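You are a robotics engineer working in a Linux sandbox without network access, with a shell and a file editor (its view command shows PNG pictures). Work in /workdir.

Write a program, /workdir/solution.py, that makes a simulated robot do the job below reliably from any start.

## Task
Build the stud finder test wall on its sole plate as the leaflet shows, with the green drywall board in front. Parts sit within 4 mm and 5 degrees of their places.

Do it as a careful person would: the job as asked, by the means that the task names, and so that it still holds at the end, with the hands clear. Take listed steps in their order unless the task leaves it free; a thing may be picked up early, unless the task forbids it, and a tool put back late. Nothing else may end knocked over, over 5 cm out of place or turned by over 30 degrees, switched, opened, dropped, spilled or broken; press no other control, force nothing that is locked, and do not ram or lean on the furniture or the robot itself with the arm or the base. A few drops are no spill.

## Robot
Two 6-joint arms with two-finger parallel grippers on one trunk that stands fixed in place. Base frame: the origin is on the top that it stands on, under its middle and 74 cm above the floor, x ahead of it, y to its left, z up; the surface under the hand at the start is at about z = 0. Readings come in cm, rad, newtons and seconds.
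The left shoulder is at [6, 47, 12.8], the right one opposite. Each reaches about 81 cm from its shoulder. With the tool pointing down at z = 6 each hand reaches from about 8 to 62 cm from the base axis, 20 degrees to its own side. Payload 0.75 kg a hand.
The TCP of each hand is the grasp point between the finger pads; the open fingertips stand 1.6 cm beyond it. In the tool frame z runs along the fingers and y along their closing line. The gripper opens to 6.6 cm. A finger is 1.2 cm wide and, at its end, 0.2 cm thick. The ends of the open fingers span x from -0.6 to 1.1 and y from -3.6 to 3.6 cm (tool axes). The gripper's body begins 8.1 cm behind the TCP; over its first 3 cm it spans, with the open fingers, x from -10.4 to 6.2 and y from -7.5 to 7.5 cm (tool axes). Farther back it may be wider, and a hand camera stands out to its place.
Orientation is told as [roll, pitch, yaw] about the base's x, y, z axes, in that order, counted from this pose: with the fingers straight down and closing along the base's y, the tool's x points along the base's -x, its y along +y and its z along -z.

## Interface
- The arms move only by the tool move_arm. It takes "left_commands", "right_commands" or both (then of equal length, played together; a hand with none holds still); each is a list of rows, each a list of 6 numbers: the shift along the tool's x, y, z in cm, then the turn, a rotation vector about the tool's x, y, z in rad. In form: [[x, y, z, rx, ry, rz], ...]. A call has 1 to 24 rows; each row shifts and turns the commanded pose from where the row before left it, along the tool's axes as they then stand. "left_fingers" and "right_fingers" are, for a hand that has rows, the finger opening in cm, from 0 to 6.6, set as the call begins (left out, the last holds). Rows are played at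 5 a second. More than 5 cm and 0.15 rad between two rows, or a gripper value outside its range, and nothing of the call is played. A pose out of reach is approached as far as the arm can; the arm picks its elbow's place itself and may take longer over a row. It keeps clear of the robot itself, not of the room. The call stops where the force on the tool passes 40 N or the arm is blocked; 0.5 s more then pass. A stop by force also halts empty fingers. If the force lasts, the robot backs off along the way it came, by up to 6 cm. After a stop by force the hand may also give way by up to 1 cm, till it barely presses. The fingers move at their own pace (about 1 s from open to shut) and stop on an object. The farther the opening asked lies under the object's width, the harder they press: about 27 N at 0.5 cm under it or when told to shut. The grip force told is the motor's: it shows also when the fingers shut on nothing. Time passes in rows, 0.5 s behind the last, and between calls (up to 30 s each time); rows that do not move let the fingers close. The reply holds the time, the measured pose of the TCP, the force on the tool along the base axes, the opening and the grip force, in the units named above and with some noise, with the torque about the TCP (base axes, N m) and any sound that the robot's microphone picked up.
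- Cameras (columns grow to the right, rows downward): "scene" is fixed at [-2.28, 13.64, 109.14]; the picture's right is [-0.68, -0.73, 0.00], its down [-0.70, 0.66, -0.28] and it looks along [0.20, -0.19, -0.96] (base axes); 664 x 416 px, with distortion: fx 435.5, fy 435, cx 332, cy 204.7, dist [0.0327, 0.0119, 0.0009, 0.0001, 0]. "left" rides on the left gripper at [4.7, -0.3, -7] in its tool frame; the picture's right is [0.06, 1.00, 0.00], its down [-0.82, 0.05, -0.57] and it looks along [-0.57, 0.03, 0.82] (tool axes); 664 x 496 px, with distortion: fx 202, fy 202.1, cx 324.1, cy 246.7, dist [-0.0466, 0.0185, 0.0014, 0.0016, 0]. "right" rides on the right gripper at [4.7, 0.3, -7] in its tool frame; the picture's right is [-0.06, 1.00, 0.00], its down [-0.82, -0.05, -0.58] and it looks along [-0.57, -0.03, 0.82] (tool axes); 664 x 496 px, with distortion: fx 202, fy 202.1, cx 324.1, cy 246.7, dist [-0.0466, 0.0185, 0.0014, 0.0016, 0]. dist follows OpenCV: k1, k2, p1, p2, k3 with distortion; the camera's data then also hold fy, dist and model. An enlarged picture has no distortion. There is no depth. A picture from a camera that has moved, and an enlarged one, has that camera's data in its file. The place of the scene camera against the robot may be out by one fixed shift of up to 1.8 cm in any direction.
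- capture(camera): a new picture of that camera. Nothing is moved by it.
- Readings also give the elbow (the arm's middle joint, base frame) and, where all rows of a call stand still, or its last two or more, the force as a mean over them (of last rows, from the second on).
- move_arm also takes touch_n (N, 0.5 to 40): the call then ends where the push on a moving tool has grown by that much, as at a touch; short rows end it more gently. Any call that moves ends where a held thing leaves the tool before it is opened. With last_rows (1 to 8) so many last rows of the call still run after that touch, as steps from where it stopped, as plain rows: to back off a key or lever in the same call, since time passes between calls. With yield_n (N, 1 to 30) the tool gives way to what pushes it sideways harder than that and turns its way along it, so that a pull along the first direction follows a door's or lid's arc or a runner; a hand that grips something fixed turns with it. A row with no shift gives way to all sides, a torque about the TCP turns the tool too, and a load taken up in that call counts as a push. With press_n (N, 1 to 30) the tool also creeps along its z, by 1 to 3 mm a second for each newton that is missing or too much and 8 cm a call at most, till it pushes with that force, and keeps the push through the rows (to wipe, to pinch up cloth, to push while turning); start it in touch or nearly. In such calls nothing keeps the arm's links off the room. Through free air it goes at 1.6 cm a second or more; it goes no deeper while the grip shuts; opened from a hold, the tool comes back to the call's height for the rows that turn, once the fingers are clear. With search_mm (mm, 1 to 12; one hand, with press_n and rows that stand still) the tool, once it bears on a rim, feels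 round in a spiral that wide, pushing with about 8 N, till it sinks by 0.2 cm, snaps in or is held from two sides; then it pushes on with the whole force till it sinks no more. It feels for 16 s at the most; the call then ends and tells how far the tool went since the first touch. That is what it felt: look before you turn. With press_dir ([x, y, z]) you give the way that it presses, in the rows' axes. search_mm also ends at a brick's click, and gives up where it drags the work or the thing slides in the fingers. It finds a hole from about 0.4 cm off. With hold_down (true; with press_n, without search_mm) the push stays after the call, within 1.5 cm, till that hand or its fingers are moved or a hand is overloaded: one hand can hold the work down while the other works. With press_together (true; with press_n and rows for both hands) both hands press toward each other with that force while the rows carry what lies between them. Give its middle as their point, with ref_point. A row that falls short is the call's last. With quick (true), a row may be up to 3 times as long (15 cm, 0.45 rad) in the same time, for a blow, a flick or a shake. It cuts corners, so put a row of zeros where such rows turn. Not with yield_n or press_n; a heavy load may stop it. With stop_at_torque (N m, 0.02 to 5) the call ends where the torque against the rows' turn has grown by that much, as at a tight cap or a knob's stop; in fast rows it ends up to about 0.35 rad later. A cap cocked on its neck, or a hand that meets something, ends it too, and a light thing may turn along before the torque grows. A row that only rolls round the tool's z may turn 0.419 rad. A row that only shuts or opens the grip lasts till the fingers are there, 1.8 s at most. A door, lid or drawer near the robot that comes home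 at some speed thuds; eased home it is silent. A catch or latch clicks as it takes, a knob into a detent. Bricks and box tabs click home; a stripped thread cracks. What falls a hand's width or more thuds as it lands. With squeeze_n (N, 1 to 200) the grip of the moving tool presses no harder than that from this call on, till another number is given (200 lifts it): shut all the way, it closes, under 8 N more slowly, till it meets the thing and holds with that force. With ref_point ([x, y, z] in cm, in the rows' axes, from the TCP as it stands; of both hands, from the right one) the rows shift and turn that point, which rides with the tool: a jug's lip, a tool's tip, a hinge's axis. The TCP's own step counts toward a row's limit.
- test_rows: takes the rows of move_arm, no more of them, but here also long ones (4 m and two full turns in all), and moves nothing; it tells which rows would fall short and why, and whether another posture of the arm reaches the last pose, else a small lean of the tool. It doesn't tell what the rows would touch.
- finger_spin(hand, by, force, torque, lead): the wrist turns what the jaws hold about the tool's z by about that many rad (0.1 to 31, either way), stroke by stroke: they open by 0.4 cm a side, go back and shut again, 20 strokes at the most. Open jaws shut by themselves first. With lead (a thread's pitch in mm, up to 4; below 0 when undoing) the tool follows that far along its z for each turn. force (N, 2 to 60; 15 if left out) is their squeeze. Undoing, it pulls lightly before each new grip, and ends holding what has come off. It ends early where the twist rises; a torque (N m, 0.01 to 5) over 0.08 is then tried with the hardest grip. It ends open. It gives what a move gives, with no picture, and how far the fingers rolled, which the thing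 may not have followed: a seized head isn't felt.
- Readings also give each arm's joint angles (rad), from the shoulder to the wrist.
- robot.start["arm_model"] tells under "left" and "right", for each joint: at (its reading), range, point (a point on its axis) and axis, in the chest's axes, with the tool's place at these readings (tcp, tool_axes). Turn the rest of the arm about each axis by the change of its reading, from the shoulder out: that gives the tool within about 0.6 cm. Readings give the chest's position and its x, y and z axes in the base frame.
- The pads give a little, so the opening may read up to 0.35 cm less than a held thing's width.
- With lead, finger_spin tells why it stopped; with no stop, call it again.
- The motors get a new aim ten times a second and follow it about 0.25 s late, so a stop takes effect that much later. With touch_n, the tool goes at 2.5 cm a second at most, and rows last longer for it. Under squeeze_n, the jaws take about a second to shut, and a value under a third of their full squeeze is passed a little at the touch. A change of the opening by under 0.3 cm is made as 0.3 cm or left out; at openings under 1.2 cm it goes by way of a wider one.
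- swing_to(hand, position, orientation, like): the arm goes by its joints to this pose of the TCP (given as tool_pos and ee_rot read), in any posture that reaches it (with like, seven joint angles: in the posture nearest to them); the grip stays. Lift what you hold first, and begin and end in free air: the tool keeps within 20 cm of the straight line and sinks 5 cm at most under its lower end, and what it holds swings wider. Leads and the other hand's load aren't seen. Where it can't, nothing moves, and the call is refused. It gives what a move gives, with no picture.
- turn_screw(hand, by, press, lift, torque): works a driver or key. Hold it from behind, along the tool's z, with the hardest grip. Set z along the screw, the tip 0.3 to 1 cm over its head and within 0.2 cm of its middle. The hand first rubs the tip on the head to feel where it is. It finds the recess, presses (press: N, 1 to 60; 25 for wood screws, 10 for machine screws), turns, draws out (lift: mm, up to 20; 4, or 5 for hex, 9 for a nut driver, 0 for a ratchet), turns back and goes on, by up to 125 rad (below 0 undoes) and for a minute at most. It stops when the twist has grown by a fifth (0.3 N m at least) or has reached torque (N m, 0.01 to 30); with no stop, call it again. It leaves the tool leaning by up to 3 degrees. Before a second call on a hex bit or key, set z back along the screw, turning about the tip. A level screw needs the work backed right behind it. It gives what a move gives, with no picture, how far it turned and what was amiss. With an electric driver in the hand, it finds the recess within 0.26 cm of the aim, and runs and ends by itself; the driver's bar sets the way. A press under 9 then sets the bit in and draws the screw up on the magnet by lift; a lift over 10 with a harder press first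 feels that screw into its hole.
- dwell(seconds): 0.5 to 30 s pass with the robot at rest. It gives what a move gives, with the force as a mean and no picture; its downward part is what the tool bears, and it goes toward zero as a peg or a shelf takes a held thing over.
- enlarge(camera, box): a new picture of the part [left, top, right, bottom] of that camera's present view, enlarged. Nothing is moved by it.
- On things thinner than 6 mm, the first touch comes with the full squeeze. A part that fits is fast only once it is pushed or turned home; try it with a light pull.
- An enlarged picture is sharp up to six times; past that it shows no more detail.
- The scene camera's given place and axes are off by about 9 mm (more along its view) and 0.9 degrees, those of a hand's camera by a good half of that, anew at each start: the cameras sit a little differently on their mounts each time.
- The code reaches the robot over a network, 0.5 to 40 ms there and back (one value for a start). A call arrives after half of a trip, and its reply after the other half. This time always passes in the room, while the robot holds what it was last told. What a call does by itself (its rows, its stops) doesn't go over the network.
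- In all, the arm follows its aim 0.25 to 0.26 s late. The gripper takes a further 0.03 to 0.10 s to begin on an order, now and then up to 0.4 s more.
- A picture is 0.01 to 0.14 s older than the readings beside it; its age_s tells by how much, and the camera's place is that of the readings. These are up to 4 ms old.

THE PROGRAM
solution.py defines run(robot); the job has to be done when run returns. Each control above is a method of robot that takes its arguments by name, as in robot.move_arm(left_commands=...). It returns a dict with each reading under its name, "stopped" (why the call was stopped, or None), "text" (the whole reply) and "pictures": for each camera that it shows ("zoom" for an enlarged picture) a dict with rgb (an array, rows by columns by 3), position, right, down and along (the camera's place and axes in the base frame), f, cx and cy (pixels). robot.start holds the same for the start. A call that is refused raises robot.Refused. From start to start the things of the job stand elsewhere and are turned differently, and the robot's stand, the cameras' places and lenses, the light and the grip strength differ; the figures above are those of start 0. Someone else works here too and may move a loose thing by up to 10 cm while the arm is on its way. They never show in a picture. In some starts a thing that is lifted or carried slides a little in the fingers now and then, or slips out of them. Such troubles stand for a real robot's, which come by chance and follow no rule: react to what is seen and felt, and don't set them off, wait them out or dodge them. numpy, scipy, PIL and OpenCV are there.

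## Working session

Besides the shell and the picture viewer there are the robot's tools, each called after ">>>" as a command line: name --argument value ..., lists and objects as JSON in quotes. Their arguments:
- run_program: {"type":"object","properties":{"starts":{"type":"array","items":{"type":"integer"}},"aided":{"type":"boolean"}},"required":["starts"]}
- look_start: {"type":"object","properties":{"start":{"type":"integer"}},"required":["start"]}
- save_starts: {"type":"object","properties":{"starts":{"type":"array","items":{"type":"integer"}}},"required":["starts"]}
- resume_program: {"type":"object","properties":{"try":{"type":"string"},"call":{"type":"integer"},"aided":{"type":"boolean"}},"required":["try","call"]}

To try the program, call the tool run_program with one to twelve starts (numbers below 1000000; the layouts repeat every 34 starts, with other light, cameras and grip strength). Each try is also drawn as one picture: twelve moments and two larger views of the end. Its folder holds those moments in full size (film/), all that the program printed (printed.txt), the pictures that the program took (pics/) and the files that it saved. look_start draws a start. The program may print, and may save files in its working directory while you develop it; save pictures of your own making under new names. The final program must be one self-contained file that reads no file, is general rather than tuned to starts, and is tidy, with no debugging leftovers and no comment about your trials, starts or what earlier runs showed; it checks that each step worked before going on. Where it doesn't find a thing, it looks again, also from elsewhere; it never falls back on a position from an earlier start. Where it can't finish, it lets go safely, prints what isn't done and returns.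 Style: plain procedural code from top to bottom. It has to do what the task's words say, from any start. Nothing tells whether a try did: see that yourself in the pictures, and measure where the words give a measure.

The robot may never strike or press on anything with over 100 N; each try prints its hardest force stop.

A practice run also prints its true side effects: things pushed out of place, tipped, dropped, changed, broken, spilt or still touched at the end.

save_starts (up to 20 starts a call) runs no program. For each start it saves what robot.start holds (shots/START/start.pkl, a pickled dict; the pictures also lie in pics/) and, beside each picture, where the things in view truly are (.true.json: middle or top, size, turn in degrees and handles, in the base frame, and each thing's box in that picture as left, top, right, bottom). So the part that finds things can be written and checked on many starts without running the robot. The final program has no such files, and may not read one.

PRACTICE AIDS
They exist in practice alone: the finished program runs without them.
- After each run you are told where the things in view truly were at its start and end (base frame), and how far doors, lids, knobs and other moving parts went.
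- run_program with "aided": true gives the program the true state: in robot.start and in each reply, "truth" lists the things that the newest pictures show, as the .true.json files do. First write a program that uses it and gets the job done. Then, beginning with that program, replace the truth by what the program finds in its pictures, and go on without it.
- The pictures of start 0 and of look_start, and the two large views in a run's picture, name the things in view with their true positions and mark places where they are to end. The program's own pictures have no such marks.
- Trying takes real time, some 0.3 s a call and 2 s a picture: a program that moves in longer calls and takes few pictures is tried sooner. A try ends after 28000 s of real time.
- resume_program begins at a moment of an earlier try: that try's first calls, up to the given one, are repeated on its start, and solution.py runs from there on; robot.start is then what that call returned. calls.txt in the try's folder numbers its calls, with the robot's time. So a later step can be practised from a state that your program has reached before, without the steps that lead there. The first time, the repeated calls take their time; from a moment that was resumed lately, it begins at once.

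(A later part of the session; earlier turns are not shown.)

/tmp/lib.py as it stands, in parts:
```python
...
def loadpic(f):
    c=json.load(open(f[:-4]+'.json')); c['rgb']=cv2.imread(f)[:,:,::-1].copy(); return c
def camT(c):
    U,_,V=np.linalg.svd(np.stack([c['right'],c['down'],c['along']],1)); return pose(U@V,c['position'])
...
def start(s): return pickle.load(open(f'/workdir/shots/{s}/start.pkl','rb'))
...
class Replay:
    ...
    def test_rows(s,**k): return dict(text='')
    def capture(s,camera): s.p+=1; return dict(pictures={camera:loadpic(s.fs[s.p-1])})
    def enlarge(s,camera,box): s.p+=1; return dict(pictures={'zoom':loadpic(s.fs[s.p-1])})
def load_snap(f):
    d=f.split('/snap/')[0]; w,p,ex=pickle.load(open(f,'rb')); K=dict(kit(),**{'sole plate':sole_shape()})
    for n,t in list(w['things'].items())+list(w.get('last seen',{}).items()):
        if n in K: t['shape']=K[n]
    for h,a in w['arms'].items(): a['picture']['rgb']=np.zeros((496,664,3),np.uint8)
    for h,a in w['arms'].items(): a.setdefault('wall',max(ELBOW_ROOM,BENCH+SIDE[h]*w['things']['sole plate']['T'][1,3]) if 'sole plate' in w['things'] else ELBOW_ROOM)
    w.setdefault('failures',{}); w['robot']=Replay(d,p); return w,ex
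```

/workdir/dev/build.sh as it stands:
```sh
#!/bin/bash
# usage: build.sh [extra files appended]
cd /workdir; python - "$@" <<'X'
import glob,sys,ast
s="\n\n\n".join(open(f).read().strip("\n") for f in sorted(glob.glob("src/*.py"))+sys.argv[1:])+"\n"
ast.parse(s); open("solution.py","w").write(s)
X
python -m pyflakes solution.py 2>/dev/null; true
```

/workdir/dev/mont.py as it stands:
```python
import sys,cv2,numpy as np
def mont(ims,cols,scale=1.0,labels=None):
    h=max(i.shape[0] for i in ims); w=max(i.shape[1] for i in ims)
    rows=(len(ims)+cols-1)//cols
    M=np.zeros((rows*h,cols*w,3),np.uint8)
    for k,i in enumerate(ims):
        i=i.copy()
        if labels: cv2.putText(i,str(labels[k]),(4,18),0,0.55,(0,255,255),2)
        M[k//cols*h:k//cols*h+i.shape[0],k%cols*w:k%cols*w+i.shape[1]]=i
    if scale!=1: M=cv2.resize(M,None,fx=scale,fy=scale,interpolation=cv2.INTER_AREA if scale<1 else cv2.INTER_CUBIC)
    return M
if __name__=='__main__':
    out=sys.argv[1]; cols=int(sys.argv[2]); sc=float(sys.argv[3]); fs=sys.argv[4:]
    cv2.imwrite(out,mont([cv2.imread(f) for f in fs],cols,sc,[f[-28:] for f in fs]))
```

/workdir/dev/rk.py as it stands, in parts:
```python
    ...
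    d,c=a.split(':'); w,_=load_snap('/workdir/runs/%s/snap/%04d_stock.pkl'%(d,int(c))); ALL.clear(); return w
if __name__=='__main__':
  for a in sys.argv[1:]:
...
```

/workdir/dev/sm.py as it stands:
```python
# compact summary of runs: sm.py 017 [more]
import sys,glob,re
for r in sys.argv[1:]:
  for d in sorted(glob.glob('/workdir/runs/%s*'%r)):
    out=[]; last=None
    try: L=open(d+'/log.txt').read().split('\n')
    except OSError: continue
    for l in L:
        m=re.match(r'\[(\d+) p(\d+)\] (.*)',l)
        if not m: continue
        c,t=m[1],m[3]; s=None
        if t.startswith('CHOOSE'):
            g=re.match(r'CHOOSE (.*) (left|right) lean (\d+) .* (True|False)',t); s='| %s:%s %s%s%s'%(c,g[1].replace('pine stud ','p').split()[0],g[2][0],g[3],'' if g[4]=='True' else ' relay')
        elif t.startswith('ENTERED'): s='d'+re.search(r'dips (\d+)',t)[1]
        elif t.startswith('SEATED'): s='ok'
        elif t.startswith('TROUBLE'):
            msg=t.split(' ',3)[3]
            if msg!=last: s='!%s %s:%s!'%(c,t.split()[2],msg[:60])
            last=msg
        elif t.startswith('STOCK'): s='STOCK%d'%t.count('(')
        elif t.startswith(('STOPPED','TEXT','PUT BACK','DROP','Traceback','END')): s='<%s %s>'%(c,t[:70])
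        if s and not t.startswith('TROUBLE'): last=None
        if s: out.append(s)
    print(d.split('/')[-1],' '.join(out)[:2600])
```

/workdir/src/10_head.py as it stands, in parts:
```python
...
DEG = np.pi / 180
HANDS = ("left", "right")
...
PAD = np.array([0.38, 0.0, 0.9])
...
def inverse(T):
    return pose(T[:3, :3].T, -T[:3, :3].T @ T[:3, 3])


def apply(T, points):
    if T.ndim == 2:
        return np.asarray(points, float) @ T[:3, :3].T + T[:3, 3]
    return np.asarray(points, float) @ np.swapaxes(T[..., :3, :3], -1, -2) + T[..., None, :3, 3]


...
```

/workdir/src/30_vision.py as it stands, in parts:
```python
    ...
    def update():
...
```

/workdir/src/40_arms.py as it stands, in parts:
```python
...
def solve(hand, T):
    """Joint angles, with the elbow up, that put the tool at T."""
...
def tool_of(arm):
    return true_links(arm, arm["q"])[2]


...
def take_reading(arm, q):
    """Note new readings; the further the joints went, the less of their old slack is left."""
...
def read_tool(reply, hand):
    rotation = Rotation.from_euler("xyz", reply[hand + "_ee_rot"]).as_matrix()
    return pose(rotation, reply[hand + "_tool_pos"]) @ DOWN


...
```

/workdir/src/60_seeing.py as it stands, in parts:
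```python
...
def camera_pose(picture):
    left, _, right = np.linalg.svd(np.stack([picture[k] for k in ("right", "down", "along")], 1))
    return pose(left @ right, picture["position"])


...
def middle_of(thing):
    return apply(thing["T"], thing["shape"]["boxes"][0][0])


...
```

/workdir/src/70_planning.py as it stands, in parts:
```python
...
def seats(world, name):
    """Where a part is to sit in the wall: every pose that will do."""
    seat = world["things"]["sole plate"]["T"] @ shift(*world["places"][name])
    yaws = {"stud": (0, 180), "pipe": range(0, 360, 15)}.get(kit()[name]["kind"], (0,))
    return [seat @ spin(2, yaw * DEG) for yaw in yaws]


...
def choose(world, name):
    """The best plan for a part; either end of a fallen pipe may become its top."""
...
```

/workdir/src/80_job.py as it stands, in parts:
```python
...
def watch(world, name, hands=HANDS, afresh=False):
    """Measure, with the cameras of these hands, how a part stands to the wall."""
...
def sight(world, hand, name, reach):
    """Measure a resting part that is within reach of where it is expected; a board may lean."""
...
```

View /workdir/runs/027_start1026/film.png

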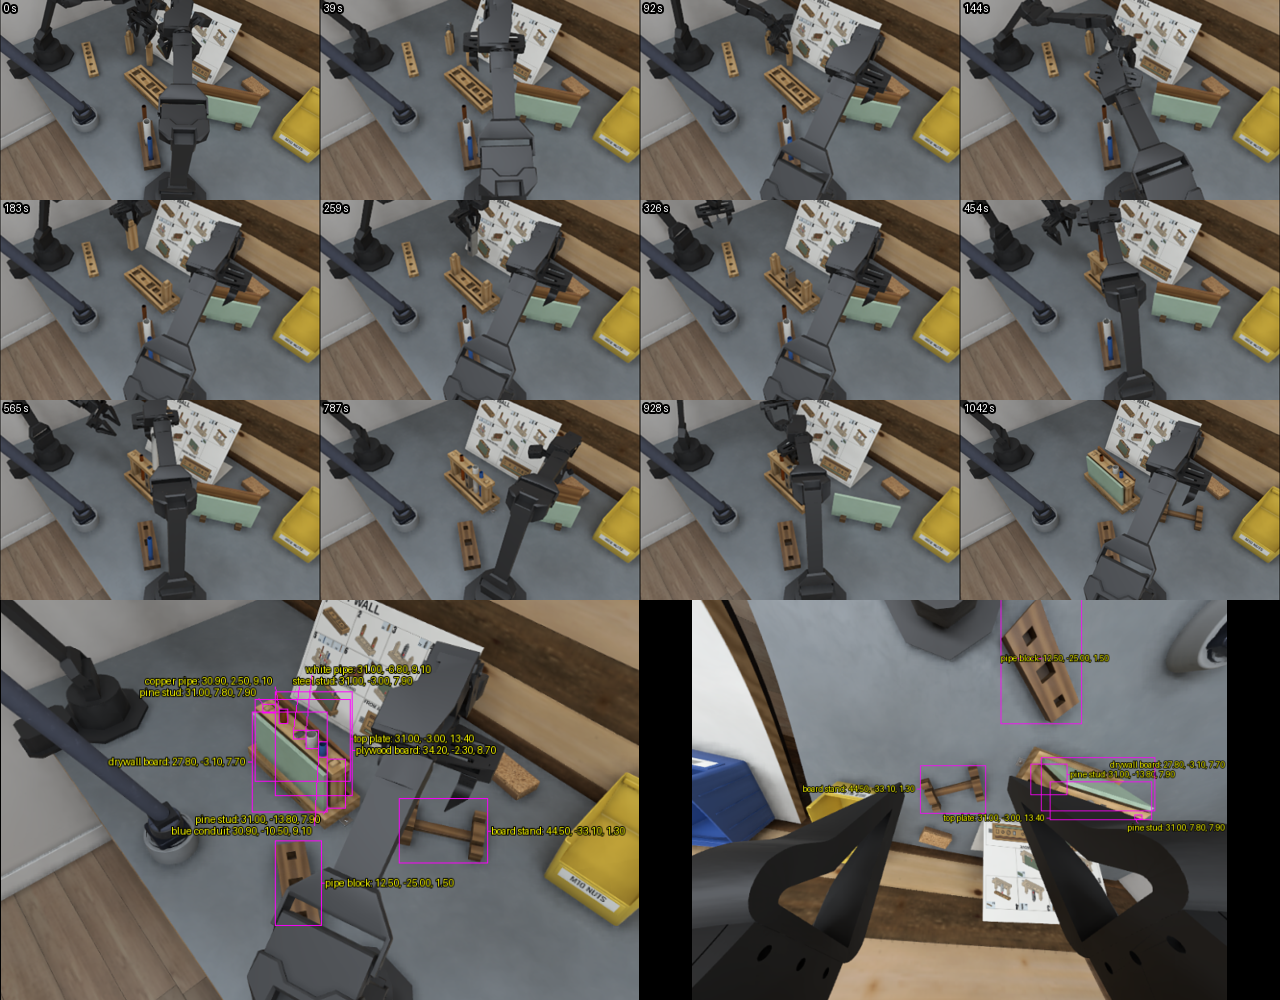

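```bash
cd /workdir/dev && python - <<'X'
from lib import *
d='/workdir/runs/027_start1026/pics/%d_zoom.png'
cv2.imwrite('/tmp/m1.png',mont([cv2.imread(d%i) for i in (567,568,574,575)],2,.85))
X
```

```text
(no output)
```

View /tmp/m1.png

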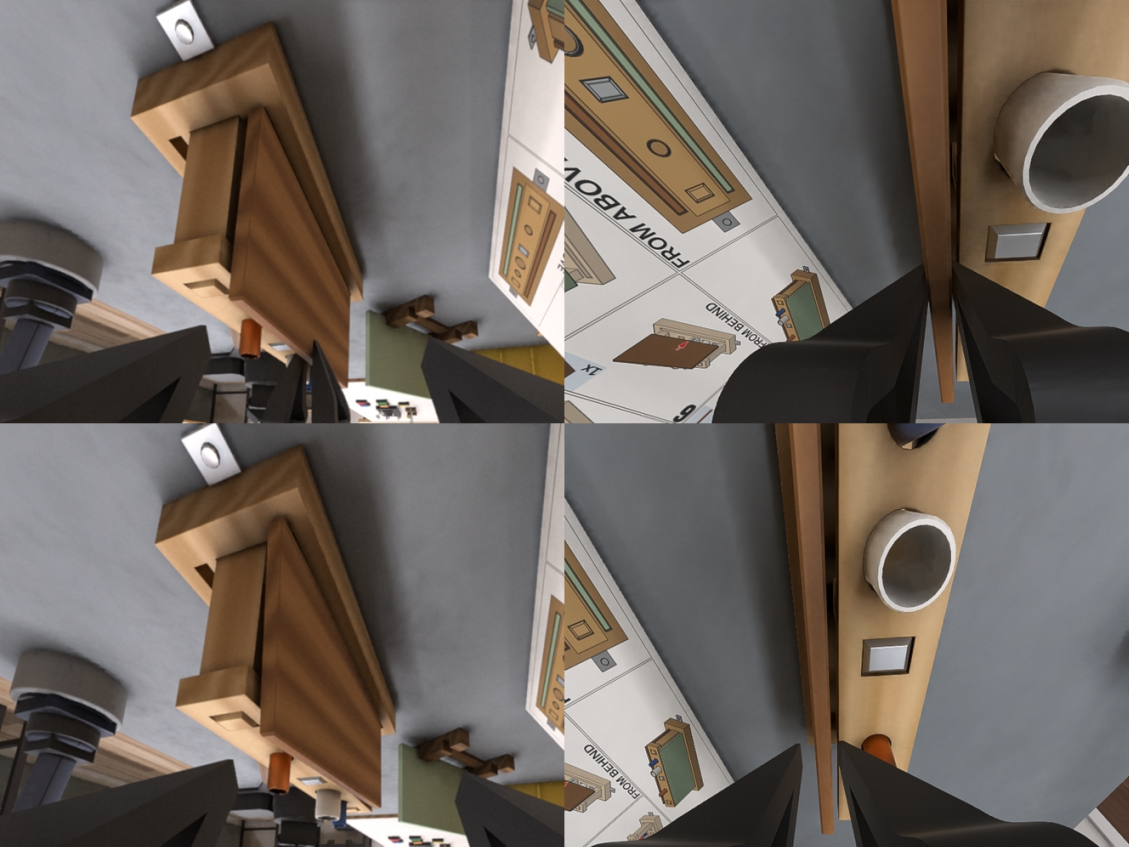

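```bash
cd /workdir && dev/build.sh dev/debug.py
```

```text
(no output)
```

>>> run_program --starts '[1026,1033]' --aided true

```text
start 1026: the program ran to its end; ended at 1079 s after 643 calls; force stops 0; side effects: none; picture: runs/028_start1026/film.png
truly, at the start (base frame, cm): pine stud middle [39.3, 24.4, 6.7], turned -66.0 degrees; steel stud middle [43.7, 30.1, 6.7], turned -61.0 degrees; pine stud middle [41.8, 11.4, 6.7], turned -49.0 degrees; top plate middle [20.1, 33.2, 0.9], turned 70.0 degrees; copper pipe middle [15.7, -19.2, 8.5], turned -119.0 degrees; white pipe middle [12.5, -24.9, 8.5], turned -119.0 degrees; blue conduit middle [9.3, -30.6, 8.5], turned -119.0 degrees; drywall board middle [42.0, -34.8, 7.3], turned -56.0 degrees; plywood board middle [47.0, -31.4, 7.3], turned -56.0 degrees; test wall leaflet middle [59.1, 2.5, 13.3], turned -82.0 degrees; pipe block middle [12.5, -24.9, 1.5], turned -119.0 degrees; board stand middle [44.5, -33.1, 1.3], turned -56.0 degrees
truly, at the end (base frame, cm): pine stud middle [31.0, 7.8, 7.9], turned -90.0 degrees; steel stud middle [31.0, -3.0, 7.9], turned -90.0 degrees; pine stud middle [31.0, -13.8, 7.9], turned -90.0 degrees; top plate middle [31.0, -3.1, 13.4], turned -90.0 degrees; copper pipe middle [30.9, 2.3, 9.1], turned -123.0 degrees; white pipe middle [30.9, -6.7, 9.1], turned -128.0 degrees; blue conduit middle [30.9, -10.3, 9.1], turned -131.0 degrees; drywall board middle [27.8, -3.1, 7.7], turned -90.0 degrees; plywood board middle [34.2, -2.9, 7.7], turned -90.0 degrees; pipe block middle [12.5, -24.9, 1.5], turned -119.0 degrees; board stand middle [44.3, -33.2, 1.3], turned -56.0 degrees
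The wall is built.

start 1033: the program ran to its end; ended at 1016 s after 583 calls; force stops 0; side effects: none; picture: runs/028_start1033/film.png
truly, at the start (base frame, cm): pine stud middle [24.2, 28.9, 6.7], turned -96.0 degrees; steel stud middle [33.0, 34.2, 6.7], turned -67.0 degrees; pine stud middle [34.3, 18.0, 6.7], turned -80.0 degrees; top plate middle [11.7, 23.2, 0.9], turned -63.0 degrees; copper pipe middle [14.4, -22.6, 8.5], turned -65.0 degrees; white pipe middle [17.1, -28.5, 8.5], turned -65.0 degrees; blue conduit middle [19.9, -34.3, 8.5], turned -65.0 degrees; drywall board middle [40.2, -34.2, 7.3], turned -113.0 degrees; plywood board middle [45.7, -36.5, 7.3], turned -113.0 degrees; test wall leaflet middle [52.5, 13.9, 13.3], turned -96.0 degrees; pipe block middle [17.1, -28.5, 1.5], turned -65.0 degrees; board stand middle [43.0, -35.3, 1.3], turned -113.0 degrees
truly, at the end (base frame, cm): pine stud middle [31.0, 7.8, 7.9], turned -90.0 degrees; steel stud middle [31.0, -3.0, 7.9], turned -90.0 degrees; pine stud middle [31.0, -13.8, 7.9], turned -90.0 degrees; top plate middle [31.0, -3.0, 13.4], turned -90.0 degrees; copper pipe middle [30.9, 2.3, 9.1], turned -99.0 degrees; white pipe middle [30.9, -7.0, 9.1], turned -80.0 degrees; blue conduit middle [30.9, -10.5, 9.1], turned -39.0 degrees; drywall board middle [27.9, -3.0, 7.7], turned -90.0 degrees; plywood board middle [34.2, -2.9, 7.7], turned -90.0 degrees; pipe block middle [17.0, -28.5, 1.5], turned -65.0 degrees; board stand middle [42.9, -35.3, 1.3], turned -113.0 degrees
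The wall is built.
```

```bash
cd /workdir/dev && python sm.py 028 | cut -c1-300; cat > rp1026.py <<'X'
import lib
from lib import *
D='/workdir/runs/027_start1026'; name='plywood board'
def setup():
    f=[f for f in sorted(glob.glob('/workdir/runs/028_start1026/snap/*_part.pkl')) if pickle.load(open(f,'rb'))[2]==name][0]
    w,_=load_snap(f); w['robot']=Replay(D,0); return w
st=start(0); TOLD={h:inverse(read_tool(st,h))@camera_pose(st['pictures'][h]) for h in HANDS}
def at(w,n,hands,opening):
    fs=w['robot'].fs; i=[int(f.split('/')[-1].split('_')[0]) for f in fs].index(n); w['robot'].p=i
    for k,h in enumerate(hands):
        a=w['arms'][h]; take_reading(a,solve(h,camT(loadpic(fs[i+k]))@inverse(TOLD[h]))); a['opening']=opening if h=='right' else 6.6
    t=w['things'][name]
    if t.get('hand'): t['T']=tool_of(w['arms']['right'])@t['grip']
def rel(w):
    t=w['things'][name]; E=inverse(seats(w,name)[0])@t['T']; return 'foot %s lean %s m %d/%d'%(E[:3,3],E[:2,2]/DEG,t['matched'],t['seen'])
def replay(upto=999,quiet=False):
    w=setup(); hand,hold,spot,last=choose(w,name); V=[]
    for n,o,r in((536,6.6,2.4),(539,6.6,.8),(543,3.5,.8),(545,3.5,.8)):
        at(w,n,['right'],o); lib.sight(w,'right',name,r); t=w['things'][name]
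        if not quiet: print(n,middle_of(t),t['matched'],t['seen'],'pad at',apply(inverse(t['T'])@tool_of(w['arms']['right']),PAD))
    t.update(hand='right',hold=hold,grip=inverse(hold),width=.85)
    for n,hs,af in((551,['right'],True),(556,HANDS,True),(559,HANDS,False),(564,HANDS,False),(567,HANDS,False),(574,HANDS,True)):
        if n==574: t=w['things'][name]; t.pop('hand'); t['T']=spot
        at(w,n,hs,.85 if n<574 else 1.35)
        if n==upto: return w
        lib.watch(w,name,hs,af)
        if not quiet: print(n,rel(w),'pad at',apply(inverse(w['things'][name]['grip']),PAD))
    return w
if __name__=='__main__': replay()
X
python rp1026.py
```

```text
028_start1026 STOCK10 | 35:p2 l36 d1 ok | 82:p1 l0 d1 ok | 123:steel l20 d5 ok | 176:top l20 d1 ok | 222:copper r28 d2 d1 ok | 321:white r20 d1 d2 ok | 393:blue r10 d2 d1 ok | 475:plywood r10 d5 ok | 561:drywall r0 d12 ok <643 END t=1213>
028_start1033 STOCK10 | 36:p2 l36 d1 ok | 84:p1 l0 d1 ok | 129:steel l20 d1 ok | 177:top l20 d5 ok | 240:copper r28 d5 d4 ok | 337:white r20 d1 d1 ok | 412:blue r10 d1 d2 ok | 473:plywood r10 d3 ok | 537:drywall r0 d1 ok <583 END t=1138>Traceback (most recent call last):
  File "/workdir/dev/rp1026.py", line 29, in <module>
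    if __name__=='__main__': replay()
                             ~~~~~~^^
  File "/workdir/dev/rp1026.py", line 19, in replay
    at(w,n,['right'],o); lib.sight(w,'right',name,r); t=w['things'][name]
                         ~~~~~~~~~^^^^^^^^^^^^^^^^^^
  File "/workdir/src/80_job.py", line 132, in sight
    raise Trouble(f"the {name} is no longer where it was")
lib.Trouble: the plywood board is no longer where it was
```

```bash
cd /workdir && ls && ls src dev runs | head -150 && wc -l src/*.py
```

```text
bak
dev
pics
runs
shots
solution.py
src
start0
dev:
a1.py
a2.py
a3.py
a4.py
a5.py
b1.py
b2.py
base.py
build.sh
c1.py
cl.py
col.py
cov1.py
debug.py
ds.py
e1.py
ed.py
ef.py
f1.py
fp.py
kin.py
lay.py
lib.py
lint.py
mem.py
mk1.py
mk2.py
mk3.py
mock.py
mont.py
mv1.py
o1.py
pl1.py
pl2.py
plot.py
res.sh
rk.py
rp1026.py
rs.py
rw.py
s1.py
se1.py
se2.py
sm.py
soles.pkl
st1.py
st2.py
sv.py
t1.py
t2.py
t3.py
t4.py
t5.py
t6.py
tm.py
tm2.py
tm3.py
tm4.py
tmp_a.py
ts.py
v1.py
va.py
vis0.py
w1.py
w2.py
wrap.py
x_drop.py
x_resume.py
x_self.py
x_step.py
x_survey.py

runs:
003_start4
004_start4
005_start4
006_start4
007_start4
008_start0
008_start4
009_start11
009_start7
010_start0
010_start11
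010_start12
010_start14
010_start18
010_start25
010_start26
010_start3
010_start7
010_start9
011_start0
011_start11
011_start14
011_start18
011_start3
011_start7
011_start9
012_start16
012_start2
013_start2
014_start12
014_start16
014_start2
014_start7
015_start7
016_start2
017_start0
017_start11
017_start12
017_start16
017_start3
017_start7
018_start0
018_start11
018_start14
018_start16
018_start7
018_start9
019_start1
019_start10
019_start13
019_start5
019_start6
019_start8
020_start15
020_start17
020_start19
020_start20
020_start21
020_start22
021_start23
021_start24
021_start27
021_start28
021_start29
021_start30
022_start18
022_start2
022_start31
022_start32
022_start33
022_start4
023_start35
023_start37
023_start42
023_start46
023_start65
  146 src/10_head.py
  172 src/20_shapes.py
  299 src/30_vision.py
  283 src/40_arms.py
  149 src/50_paths.py
  336 src/60_seeing.py
  249 src/70_planning.py
  414 src/80_job.py
 2048 total
```

```bash
cd /workdir && cat src/80_job.py
```

```text
# ---------------------------------------------------------------- measuring a part against the wall

def align(view, wall, blockers):
    """The view shifted, as far as its hand may be off, to where it best shows the wall."""
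    rows, T = [], view["T"]
    for thing in wall:
        others = [other for other in wall if other is not thing] + blockers
        edges = edges_in_view(view, thing, others)[0]
        directions = edges[:, 3:12].reshape(-1, 3) @ thing["T"][:3, :3].T
        points = apply(thing["T"], edges[:, :3])
        rows.append(np.c_[points, directions.reshape(-1, 9), edges[:, 12:]])
    shape = dict(edges=np.vstack(rows))
    move = best_guess([view], shape, view["cov"], lambda moves: T @ moves @ inverse(T))
    return dict(view, T=T @ inverse(move))


def refit(views, wall, name, T, spread, blockers):
    """Copies of the views and of the wall, fitted with the named part starting out at T."""
    views, wall = [dict(view) for view in views], {key: dict(thing) for key, thing in wall.items()}
    part = wall[name]
    spreads = {key: WALL_SPREAD for key, thing in wall.items() if thing.get("seated")}
    spreads[name] = spread
    if part.get("hand"):
        part["grip"] = part["grip"] @ inverse(part["T"]) @ T
    part["T"] = T
    fit(views, wall, spreads, (4, 3, 2, 1.5), blockers)
    return views, wall


def square(thing):
    """Set a held part square to the pads and midway between them, as their grip does."""
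    off = untwist(shift(*-PAD) @ thing["grip"] @ thing["hold"] @ shift(*PAD)) * SLIDES
    tool = thing["T"] @ inverse(thing["grip"])
    thing["grip"] = shift(*PAD) @ twist(off) @ shift(*-PAD) @ inverse(thing["hold"])
    thing["T"] = tool @ thing["grip"]


def close_view(world, hand, name, afresh):
    """An enlarged view of a part and what is around its foot; afresh, of the sole plate too."""
    part, arms = world["things"][name], world["arms"]
    foot, corners = apply(part["T"], foot_of(part["shape"])), corners_of(part)
    if part.get("hand") == hand:
        pad = apply(tool_of(arms[hand]), [PAD])
        corners = np.vstack([pad, corners[np.linalg.norm(corners - pad, axis=1) > 6]])
    points = [corners] + [foot + step for step in np.vstack([np.eye(3), -np.eye(3)]) * 5]
    points += [corners_of(world["things"]["sole plate"])] * afresh
    return behind(look_closely(world, hand, np.vstack(points)), arm_solids(arms[OTHER[hand]]))


def other_pose(views, part, spread, width):
    """Where else the views suggest a part is: within width times its spread, or slid up or down."""
    T, shape = part["T"], part["shape"]
    if not width:
        slid = grid([T], [0], [0], sorted(ticks(2.4, 0.08), key=abs))
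        total = sum(scores([view], shape, slid, 1.2 * view["zoom"], 999) for view in views)
        return slid[total.argmax()]
    pivot = T @ inverse(part["grip"]) if part.get("hand") else T
    cov = np.diag((width * spread * (SLIDES + 0.1 if part.get("hand") else 1)) ** 2)
    local = inverse(pivot) @ T
    return pivot @ best_guess(views, shape, cov, lambda moves: pivot @ moves @ local) @ local


def watch(world, name, hands=HANDS, afresh=False):
    """Measure, with the cameras of these hands, how a part stands to the wall."""
    wall = wall_of(world, name)
    part, held = wall[name], bool(wall[name].get("hand"))
    blockers = [thing for key, thing in world["things"].items() if key not in wall]
    if held and afresh:
        square(part)
    views = [close_view(world, hand, name, afresh) for hand in hands]
    aligned = [align(view, [wall[key] for key in wall if key != name], blockers + [part])
               for view in views]
    trials = [refit(start, wall, name, part["T"], GRIP_SPREAD if held else SNUG_SPREAD, blockers)
              for start in (views, aligned)]
    views, wall = max(trials, key=lambda trial: merit(*trial[1].values()))
    spread, margin = (GRIP_SPREAD, 4) if held else (SEAT_SPREAD, 20)
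    for width in (1, 2.5, None):
        if agreement(wall[name]) > 0.8 and not afresh:
            break
        bare = [behind(view, blockers + [wall[key] for key in wall if key != name])
                for view in views]
        guess = other_pose(bare, wall[name], spread, width)
        trial = refit(views, wall, name, guess, spread, blockers)
        if (merit(trial[1][name]) > merit(wall[name]) + margin
                and merit(*trial[1].values()) > merit(*wall.values())):
            views, wall = trial
    if agreement(wall[name]) < 0.4:
        if afresh:
            raise Trouble(f"the {name} is not where it should be")
        return watch(world, name, hands, afresh=True)
    for key, thing in wall.items():
        world["things"][key].update(thing)
    for view in views:
        learn(world["arms"][view["hand"]], view)


def post(world, hand, name, T):
    """Send the free hand to where it sees the part at T and the wall."""
    for vantage in vantages(world, hand, name, T)[:4]:
        try:
            return travel(world, hand, vantage, WIDE_OPEN)
        except Trouble:
            continue
    raise Trouble(f"no view of the {name}")


# ---------------------------------------------------------------- taking a part and putting it down

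def overhead(arm, T, rise):
    """T raised by as much of the rise as the arm comfortably reaches."""
    poses = grid([T], [0], [0], np.linspace(max(rise, 0), 0, 16))
    costs = strain(arm, poses)
    return poses[np.argmax(costs <= max(0.9, costs.min()))]


def sight(world, hand, name, reach):
    """Measure a resting part that is within reach of where it is expected; a board may lean."""
    arm, things = world["arms"][hand], world["things"]
    view, thing = look(world, hand), dict(things[name])
    others = [other for key, other in things.items() if name not in key]
    turned = [thing["T"]]
    if thing["shape"]["kind"] == "board" and reach > 1 and upright(thing):
        plumb = flat(*thing["T"][:3, 3], yaw_of(thing["T"]))
        turned += [plumb @ spin(0, tilt * DEG) for tilt in ticks(6, 3)]
    near = grid(turned, ticks(reach, reach / 8), ticks(reach, reach / 8))
    away = np.linalg.norm(near[:, :3, 3] - thing["T"][:3, 3], axis=1) / reach
    score = scores([behind(view, others)], thing["shape"], near, 2.5)
    thing["T"] = near[np.argmax(score - 0.03 * away)]
    fit([view], {name: thing}, {name: resting_spread(thing) * reach / 4}, (6, 4, 3, 2),
        [other for key, other in things.items() if key != name])
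    if thing["matched"] < 15 or agreement(thing) < 0.42:
        raise Trouble(f"the {name} is no longer where it was")
    learn(arm, view)
    remember(world, name, thing)


def pick(world, name, hand, hold):
    """Take a part, looking at it again as the hand comes nearer; at a board first from its side."""
    arm, things = world["arms"][hand], world["things"]
    width = width_in(things[name]["shape"], hold)
    top = corners_of(things[name])[:, 2].max()
    pad = apply(things[name]["T"] @ hold, PAD)[2]
    board = things[name]["shape"]["kind"] == "board"
    for sides, reach in [((-6, 6), 2.4), ((0,), 0.8)] if board else [((0,), 2.0)]:
        lookouts = [overhead(arm, things[name]["T"] @ shift(0, side, 0) @ hold,
                             max(OVERHEAD + 1.5, top + 5) - pad) for side in sides]
        travel(world, hand, min(lookouts, key=lambda T: strain(arm, T) - T[2, 3]), WIDE_OPEN)
        sight(world, hand, name, reach)
    rest(world, hand, 3, spread_for(world, name, width))
    above = top + 2.4 - pad
    for height, sideways in ((above, 0.3), (0, 0.15)):
        settle(world, hand, raised(things[name]["T"] @ hold, above), 0.3, 1.0, tries=2, step=2.5)
        settle(world, hand, raised(things[name]["T"] @ hold, height), sideways, 0.2, tries=3)
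        sight(world, hand, name, 0.8)
    thing = things[name]
    settle(world, hand, thing["T"] @ hold, 0.1, 0.15)
    rest(world, hand, 7, 0)
    if abs(arm["opening"] - width + 0.1) > 0.45:
        raise Trouble(f"the fingers missed the {name}")
    if distance_from_wall(world, thing) > 0:
        world["origins"][name] = thing["T"]
    grip = inverse(tool_of(arm)) @ thing["T"]
    thing.update(hand=hand, hold=hold, grip=grip, width=arm["opening"])
    square(thing)
    lift(world, name)


def lift(world, name):
    """Draw a held part straight up, slowly while it may be in an opening."""
    thing = world["things"][name]
    hand, arm = thing["hand"], world["arms"][thing["hand"]]
    glide(world, hand, overhead(arm, tool_of(arm), 3.5), 0.8)
    glide(world, hand, overhead(arm, tool_of(arm), OVERHEAD - corners_of(thing)[:, 2].min()), 2.0)


def withdraw(world, hand):
    """Raise an open hand straight up, clear of the parts."""
    arm = world["arms"][hand]
    for rise, step in ((3.5, 0.8), (OVERHEAD + 3, 2.0)):
        rise = min(rise, OVERHEAD + 3 - tool_of(arm)[2, 3])
        if rise > 1:
            glide(world, hand, overhead(arm, tool_of(arm), rise), step)


def let_go(world, name):
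    """Open the fingers a little and draw them up off the part."""
    thing = world["things"][name]
    hand = thing.pop("hand")
    rest(world, hand, 5, thing["width"] + EASE[thing["shape"]["kind"]])
    withdraw(world, hand)


def carry(world, name, T):
    """Take a held part over the other things, see if it has slid in the grip, and lower it to T."""
    thing = world["things"][name]
    hand, arm = thing["hand"], world["arms"][thing["hand"]]
    travel(world, hand, overhead(arm, T @ inverse(thing["grip"]), OVERHEAD - T[2, 3]))
    with contextlib.suppress(Trouble):
        watch(world, name, [hand], afresh=True)
    glide(world, hand, overhead(arm, T @ inverse(thing["grip"]), OVERHEAD - T[2, 3]), 2.0)
    glide(world, hand, T @ inverse(thing["grip"]), 2.0)


def steer(world, name, T, sideways, height, tries=5, step=1.0):
    """Bring a held part's foot to where T puts it."""
    thing = world["things"][name]
    foot = apply(thing["grip"], foot_of(thing["shape"]))
    settle(world, thing["hand"], T @ inverse(thing["grip"]), sideways, height, foot, tries, step)


def heights_over(thing, T):
    """How far the corners of a part's foot are above where T puts them."""
    foot = foot_of(thing["shape"])
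    return (apply(thing["T"], foot) - apply(T, foot))[:, 2]


def height_over(thing, T):
    return heights_over(thing, T).mean()


def set_down(world, name, spot):
    """Rest a held part on the table, or back in its holder."""
    thing = world["things"][name]
    carry(world, name, raised(spot, 4.5))
    for _ in range(6):
        steer(world, name, raised(spot, 3.0), 0.08, 0.3, 8)
        steer(world, name, raised(spot, 1.5), 9, 0.3, 1, 0.4)
        if height_over(thing, spot) < 1.9:
            break
    steer(world, name, raised(spot, 0.6), 0.15, 0.2)
    steer(world, name, raised(spot, -0.3), 9, 0.1, 2, 0.3)
    hand = thing["hand"]
    let_go(world, name)
    thing["T"] = spot
    park(world, hand)


def put_back(world, name):
    """Return a held part to where it was taken from; failing that, rest it on whatever is below."""
    thing = world["things"][name]
    try:
        lift(world, name)
        set_down(world, name, world["origins"][name])
    except (Trouble, KeyError):
        while thing.get("hand"):
            before = thing["T"]
            with contextlib.suppress(Trouble):
                steer(world, name, raised(before, -1.0), 9, 0.3, 1, 0.4)
            if thing.get("hand") and height_over(thing, before) > -0.3:
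                let_go(world, name)


# ---------------------------------------------------------------- setting a part in its seat

def line_up(world, name, T):
    """Hover a held part where a nod of the shoulder will bring it to T; say how far it went."""
    thing = world["things"][name]
    arm, before = world["arms"][thing["hand"]], apply(thing["T"], foot_of(thing["shape"]))
    q = joints_for(arm, T @ inverse(thing["grip"]))
    if np.isnan(q).any():
        raise Trouble(f"the {name} cannot be lined up")
    hover = true_links(arm, nod(arm, q, apply(thing["grip"], foot_of(thing["shape"])), -0.5))[2]
    steer(world, name, hover @ thing["grip"], AIM[thing["shape"]["kind"]], 0.22, 14)
    return np.linalg.norm(apply(thing["T"], foot_of(thing["shape"])) - before, axis=1).max()


def dip(world, name, T):
    """Raise or lower a held part to the height of T."""
    thing = world["things"][name]
    arm, foot = world["arms"][thing["hand"]], apply(thing["grip"], foot_of(thing["shape"]))
    follow(world, thing["hand"], nod(arm, arm["q"], foot, height_over(thing, T))[None], 0.6)
    arm["in_step"] = False


def enter(world, name, seat, gate):
    """Line a part up over an opening and dip it in; lift and look again if it lands on the rim."""
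    thing = world["things"][name]
    kind, rim = thing["shape"]["kind"], seat @ shift(0, 0, gate)
    post(world, OTHER[thing["hand"]], name, raised(rim, 0.5))
    watch(world, name, afresh=True)
    steer(world, name, raised(rim, 1.1), 0.2, 0.3)
    for attempt in range(18):
        for _ in range(3):
            watch(world, name)
            if gate > SHOULDER_Z:
                rim = through_hole(world, name, seat) @ shift(0, 0, gate)
            if line_up(world, name, rim) < 0.45:
                break
        dip(world, name, raised(rim, -PRESS[kind] - 0.02 * attempt))
        if -0.35 < height_over(thing, rim) < -0.12:
            dip(world, name, raised(thing["T"], -0.3))
        if height_over(thing, rim) < -0.25:
            watch(world, name)
            if height_over(thing, rim) < -0.3 and heights_over(thing, rim).max() < -0.15:
                return
        for _ in range(4):
            lowest = heights_over(thing, rim).min()
            if lowest < 0.2:
                dip(world, name, raised(thing["T"], 0.55 - lowest))
    raise Trouble(f"the {name} does not go in")


def insert(world, name, seat):
    """Take a held part through its openings and down into its seat."""
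    thing = world["things"][name]
    kind = thing["shape"]["kind"]
    outward = np.sign(world["places"][name][1])
    carry(world, name, seat @ shift(0, 2.0 * outward, GATES[kind][0] + 2.5))
    for gate in GATES[kind]:
        if gate != GATES[kind][0]:
            steer(world, name, seat @ shift(0, 0, gate + 1.5), 0.3, 0.3, 3, 0.8)
        enter(world, name, seat, gate)
    height = RELEASE[kind] or -0.15
    if kind == "board":
        tips = apply(seat @ inverse(thing["grip"]), [FINGER["tip"], FINGER["heel"]])
        height = np.clip(WALL_TOP - 0.15 - tips[:, 2].min(), 0.3, 1.5)
    steer(world, name, raised(seat, height), 9, 0.15, 3, 0.4)


def move_part(world, name):
    """Take a part to its seat and see how it sits there, or take it to a relay."""
    hand, hold, spot, last = choose(world, name)
    things = world["things"]
    try:
        pick(world, name, hand, hold)
        if not last:
            return set_down(world, name, spot)
        try:
            insert(world, name, spot)
        except Trouble:
            if not things[name].get("hand"):
                raise
            lift(world, name)
            insert(world, name, spot)
        let_go(world, name)
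    except MISHAPS:
        world["failures"].setdefault(name, []).append((hand, hold))
        if things[name].get("hand"):
            put_back(world, name)
        else:
            loose = width_in(things[name]["shape"], hold) + 0.9
            rest(world, hand, 5, max(world["arms"][hand]["opening"], loose))
            withdraw(world, hand)
        raise
    things[name]["T"] = spot
    watch(world, name, afresh=True)
    if not sits(world, name):
        post(world, hand, name, spot)
        things[name]["T"] = spot
        watch(world, name, afresh=True)
    for each in (hand, OTHER[hand]):
        park(world, each)


# ---------------------------------------------------------------- the job

def fit_part(world, name):
    """Bring one part to its place; after any trouble, look the table over and start again."""
    things, in_doubt, trouble = world["things"], False, f"the {name} does not stay in its place"
    for _ in range(8):
        try:
            if in_doubt or name not in things:
                take_stock(world)
            if name not in things:
                raise Trouble(f"the {name} is nowhere to be seen")
            if not sits(world, name):
                move_part(world, name)
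            if sits(world, name):
                things[name]["seated"] = True
                return
            in_doubt = False
        except MISHAPS as error:
            print(f"Looking again: {error}")
            in_doubt, trouble = True, error
    raise Trouble(trouble)


def places(world):
    """Each part's place on the sole plate, in the leaflet's order.  The pine stud that stands
    nearer goes first, to the end that lies away from the other one."""
    things = world["things"]
    first, second = sorted(("pine stud 1", "pine stud 2"),
                           key=lambda name: distance_from_wall(world, things[name]))
    end = np.sign(apply(inverse(things["sole plate"]["T"]), middle_of(things[second]))[0]) * STUD_X
    return {first: (-end, 0, FLOOR), second: (end, 0, FLOOR), "steel stud": (0, 0, FLOOR),
            "top plate": (0, 0, FLOOR + SHOULDER_Z), "copper pipe": (COPPER_X, 0, FLOOR),
            "white pipe": (WHITE_X, 0, FLOOR), "blue conduit": (BLUE_X, 0, FLOOR),
            "plywood board": (0, SLOT_Y, FLOOR), "drywall board": (0, -SLOT_Y, FLOOR)}


def run(robot):
    """Find the kit, fit its parts one after another, and tell what is not in place."""
    world = {"robot": robot, "arms": {hand: new_arm(hand) for hand in HANDS},
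             "things": {}, "last seen": {}, "origins": {}, "failures": {}}
    things = world["things"]
    note(world, robot.start)
    try:
        for hand, arm in world["arms"].items():
            swing(world, hand, arm["q"] + (0, -0.22, 0.06, 0, 0.06, 0))
            park(world, hand)
            calibrate_mount(world, hand)
        for _ in range(2):
            if not all(name in things for name in kit()):
                take_stock(world)
        if not all(name in things for name in ("sole plate", "pine stud 1", "pine stud 2")):
            raise Trouble("the sole plate or a pine stud is nowhere to be seen")
        world["places"] = places(world)
        for name in world["places"]:
            fit_part(world, name)
    except MISHAPS as trouble:
        print(f"Stopped: {trouble}")
    missing = [name for name in kit() if name != "leaflet"
               and not (things.get(name, {}).get("seated") and sits(world, name))]
    print("Not in place: " + ", ".join(missing) if missing else "The wall is built.")
```

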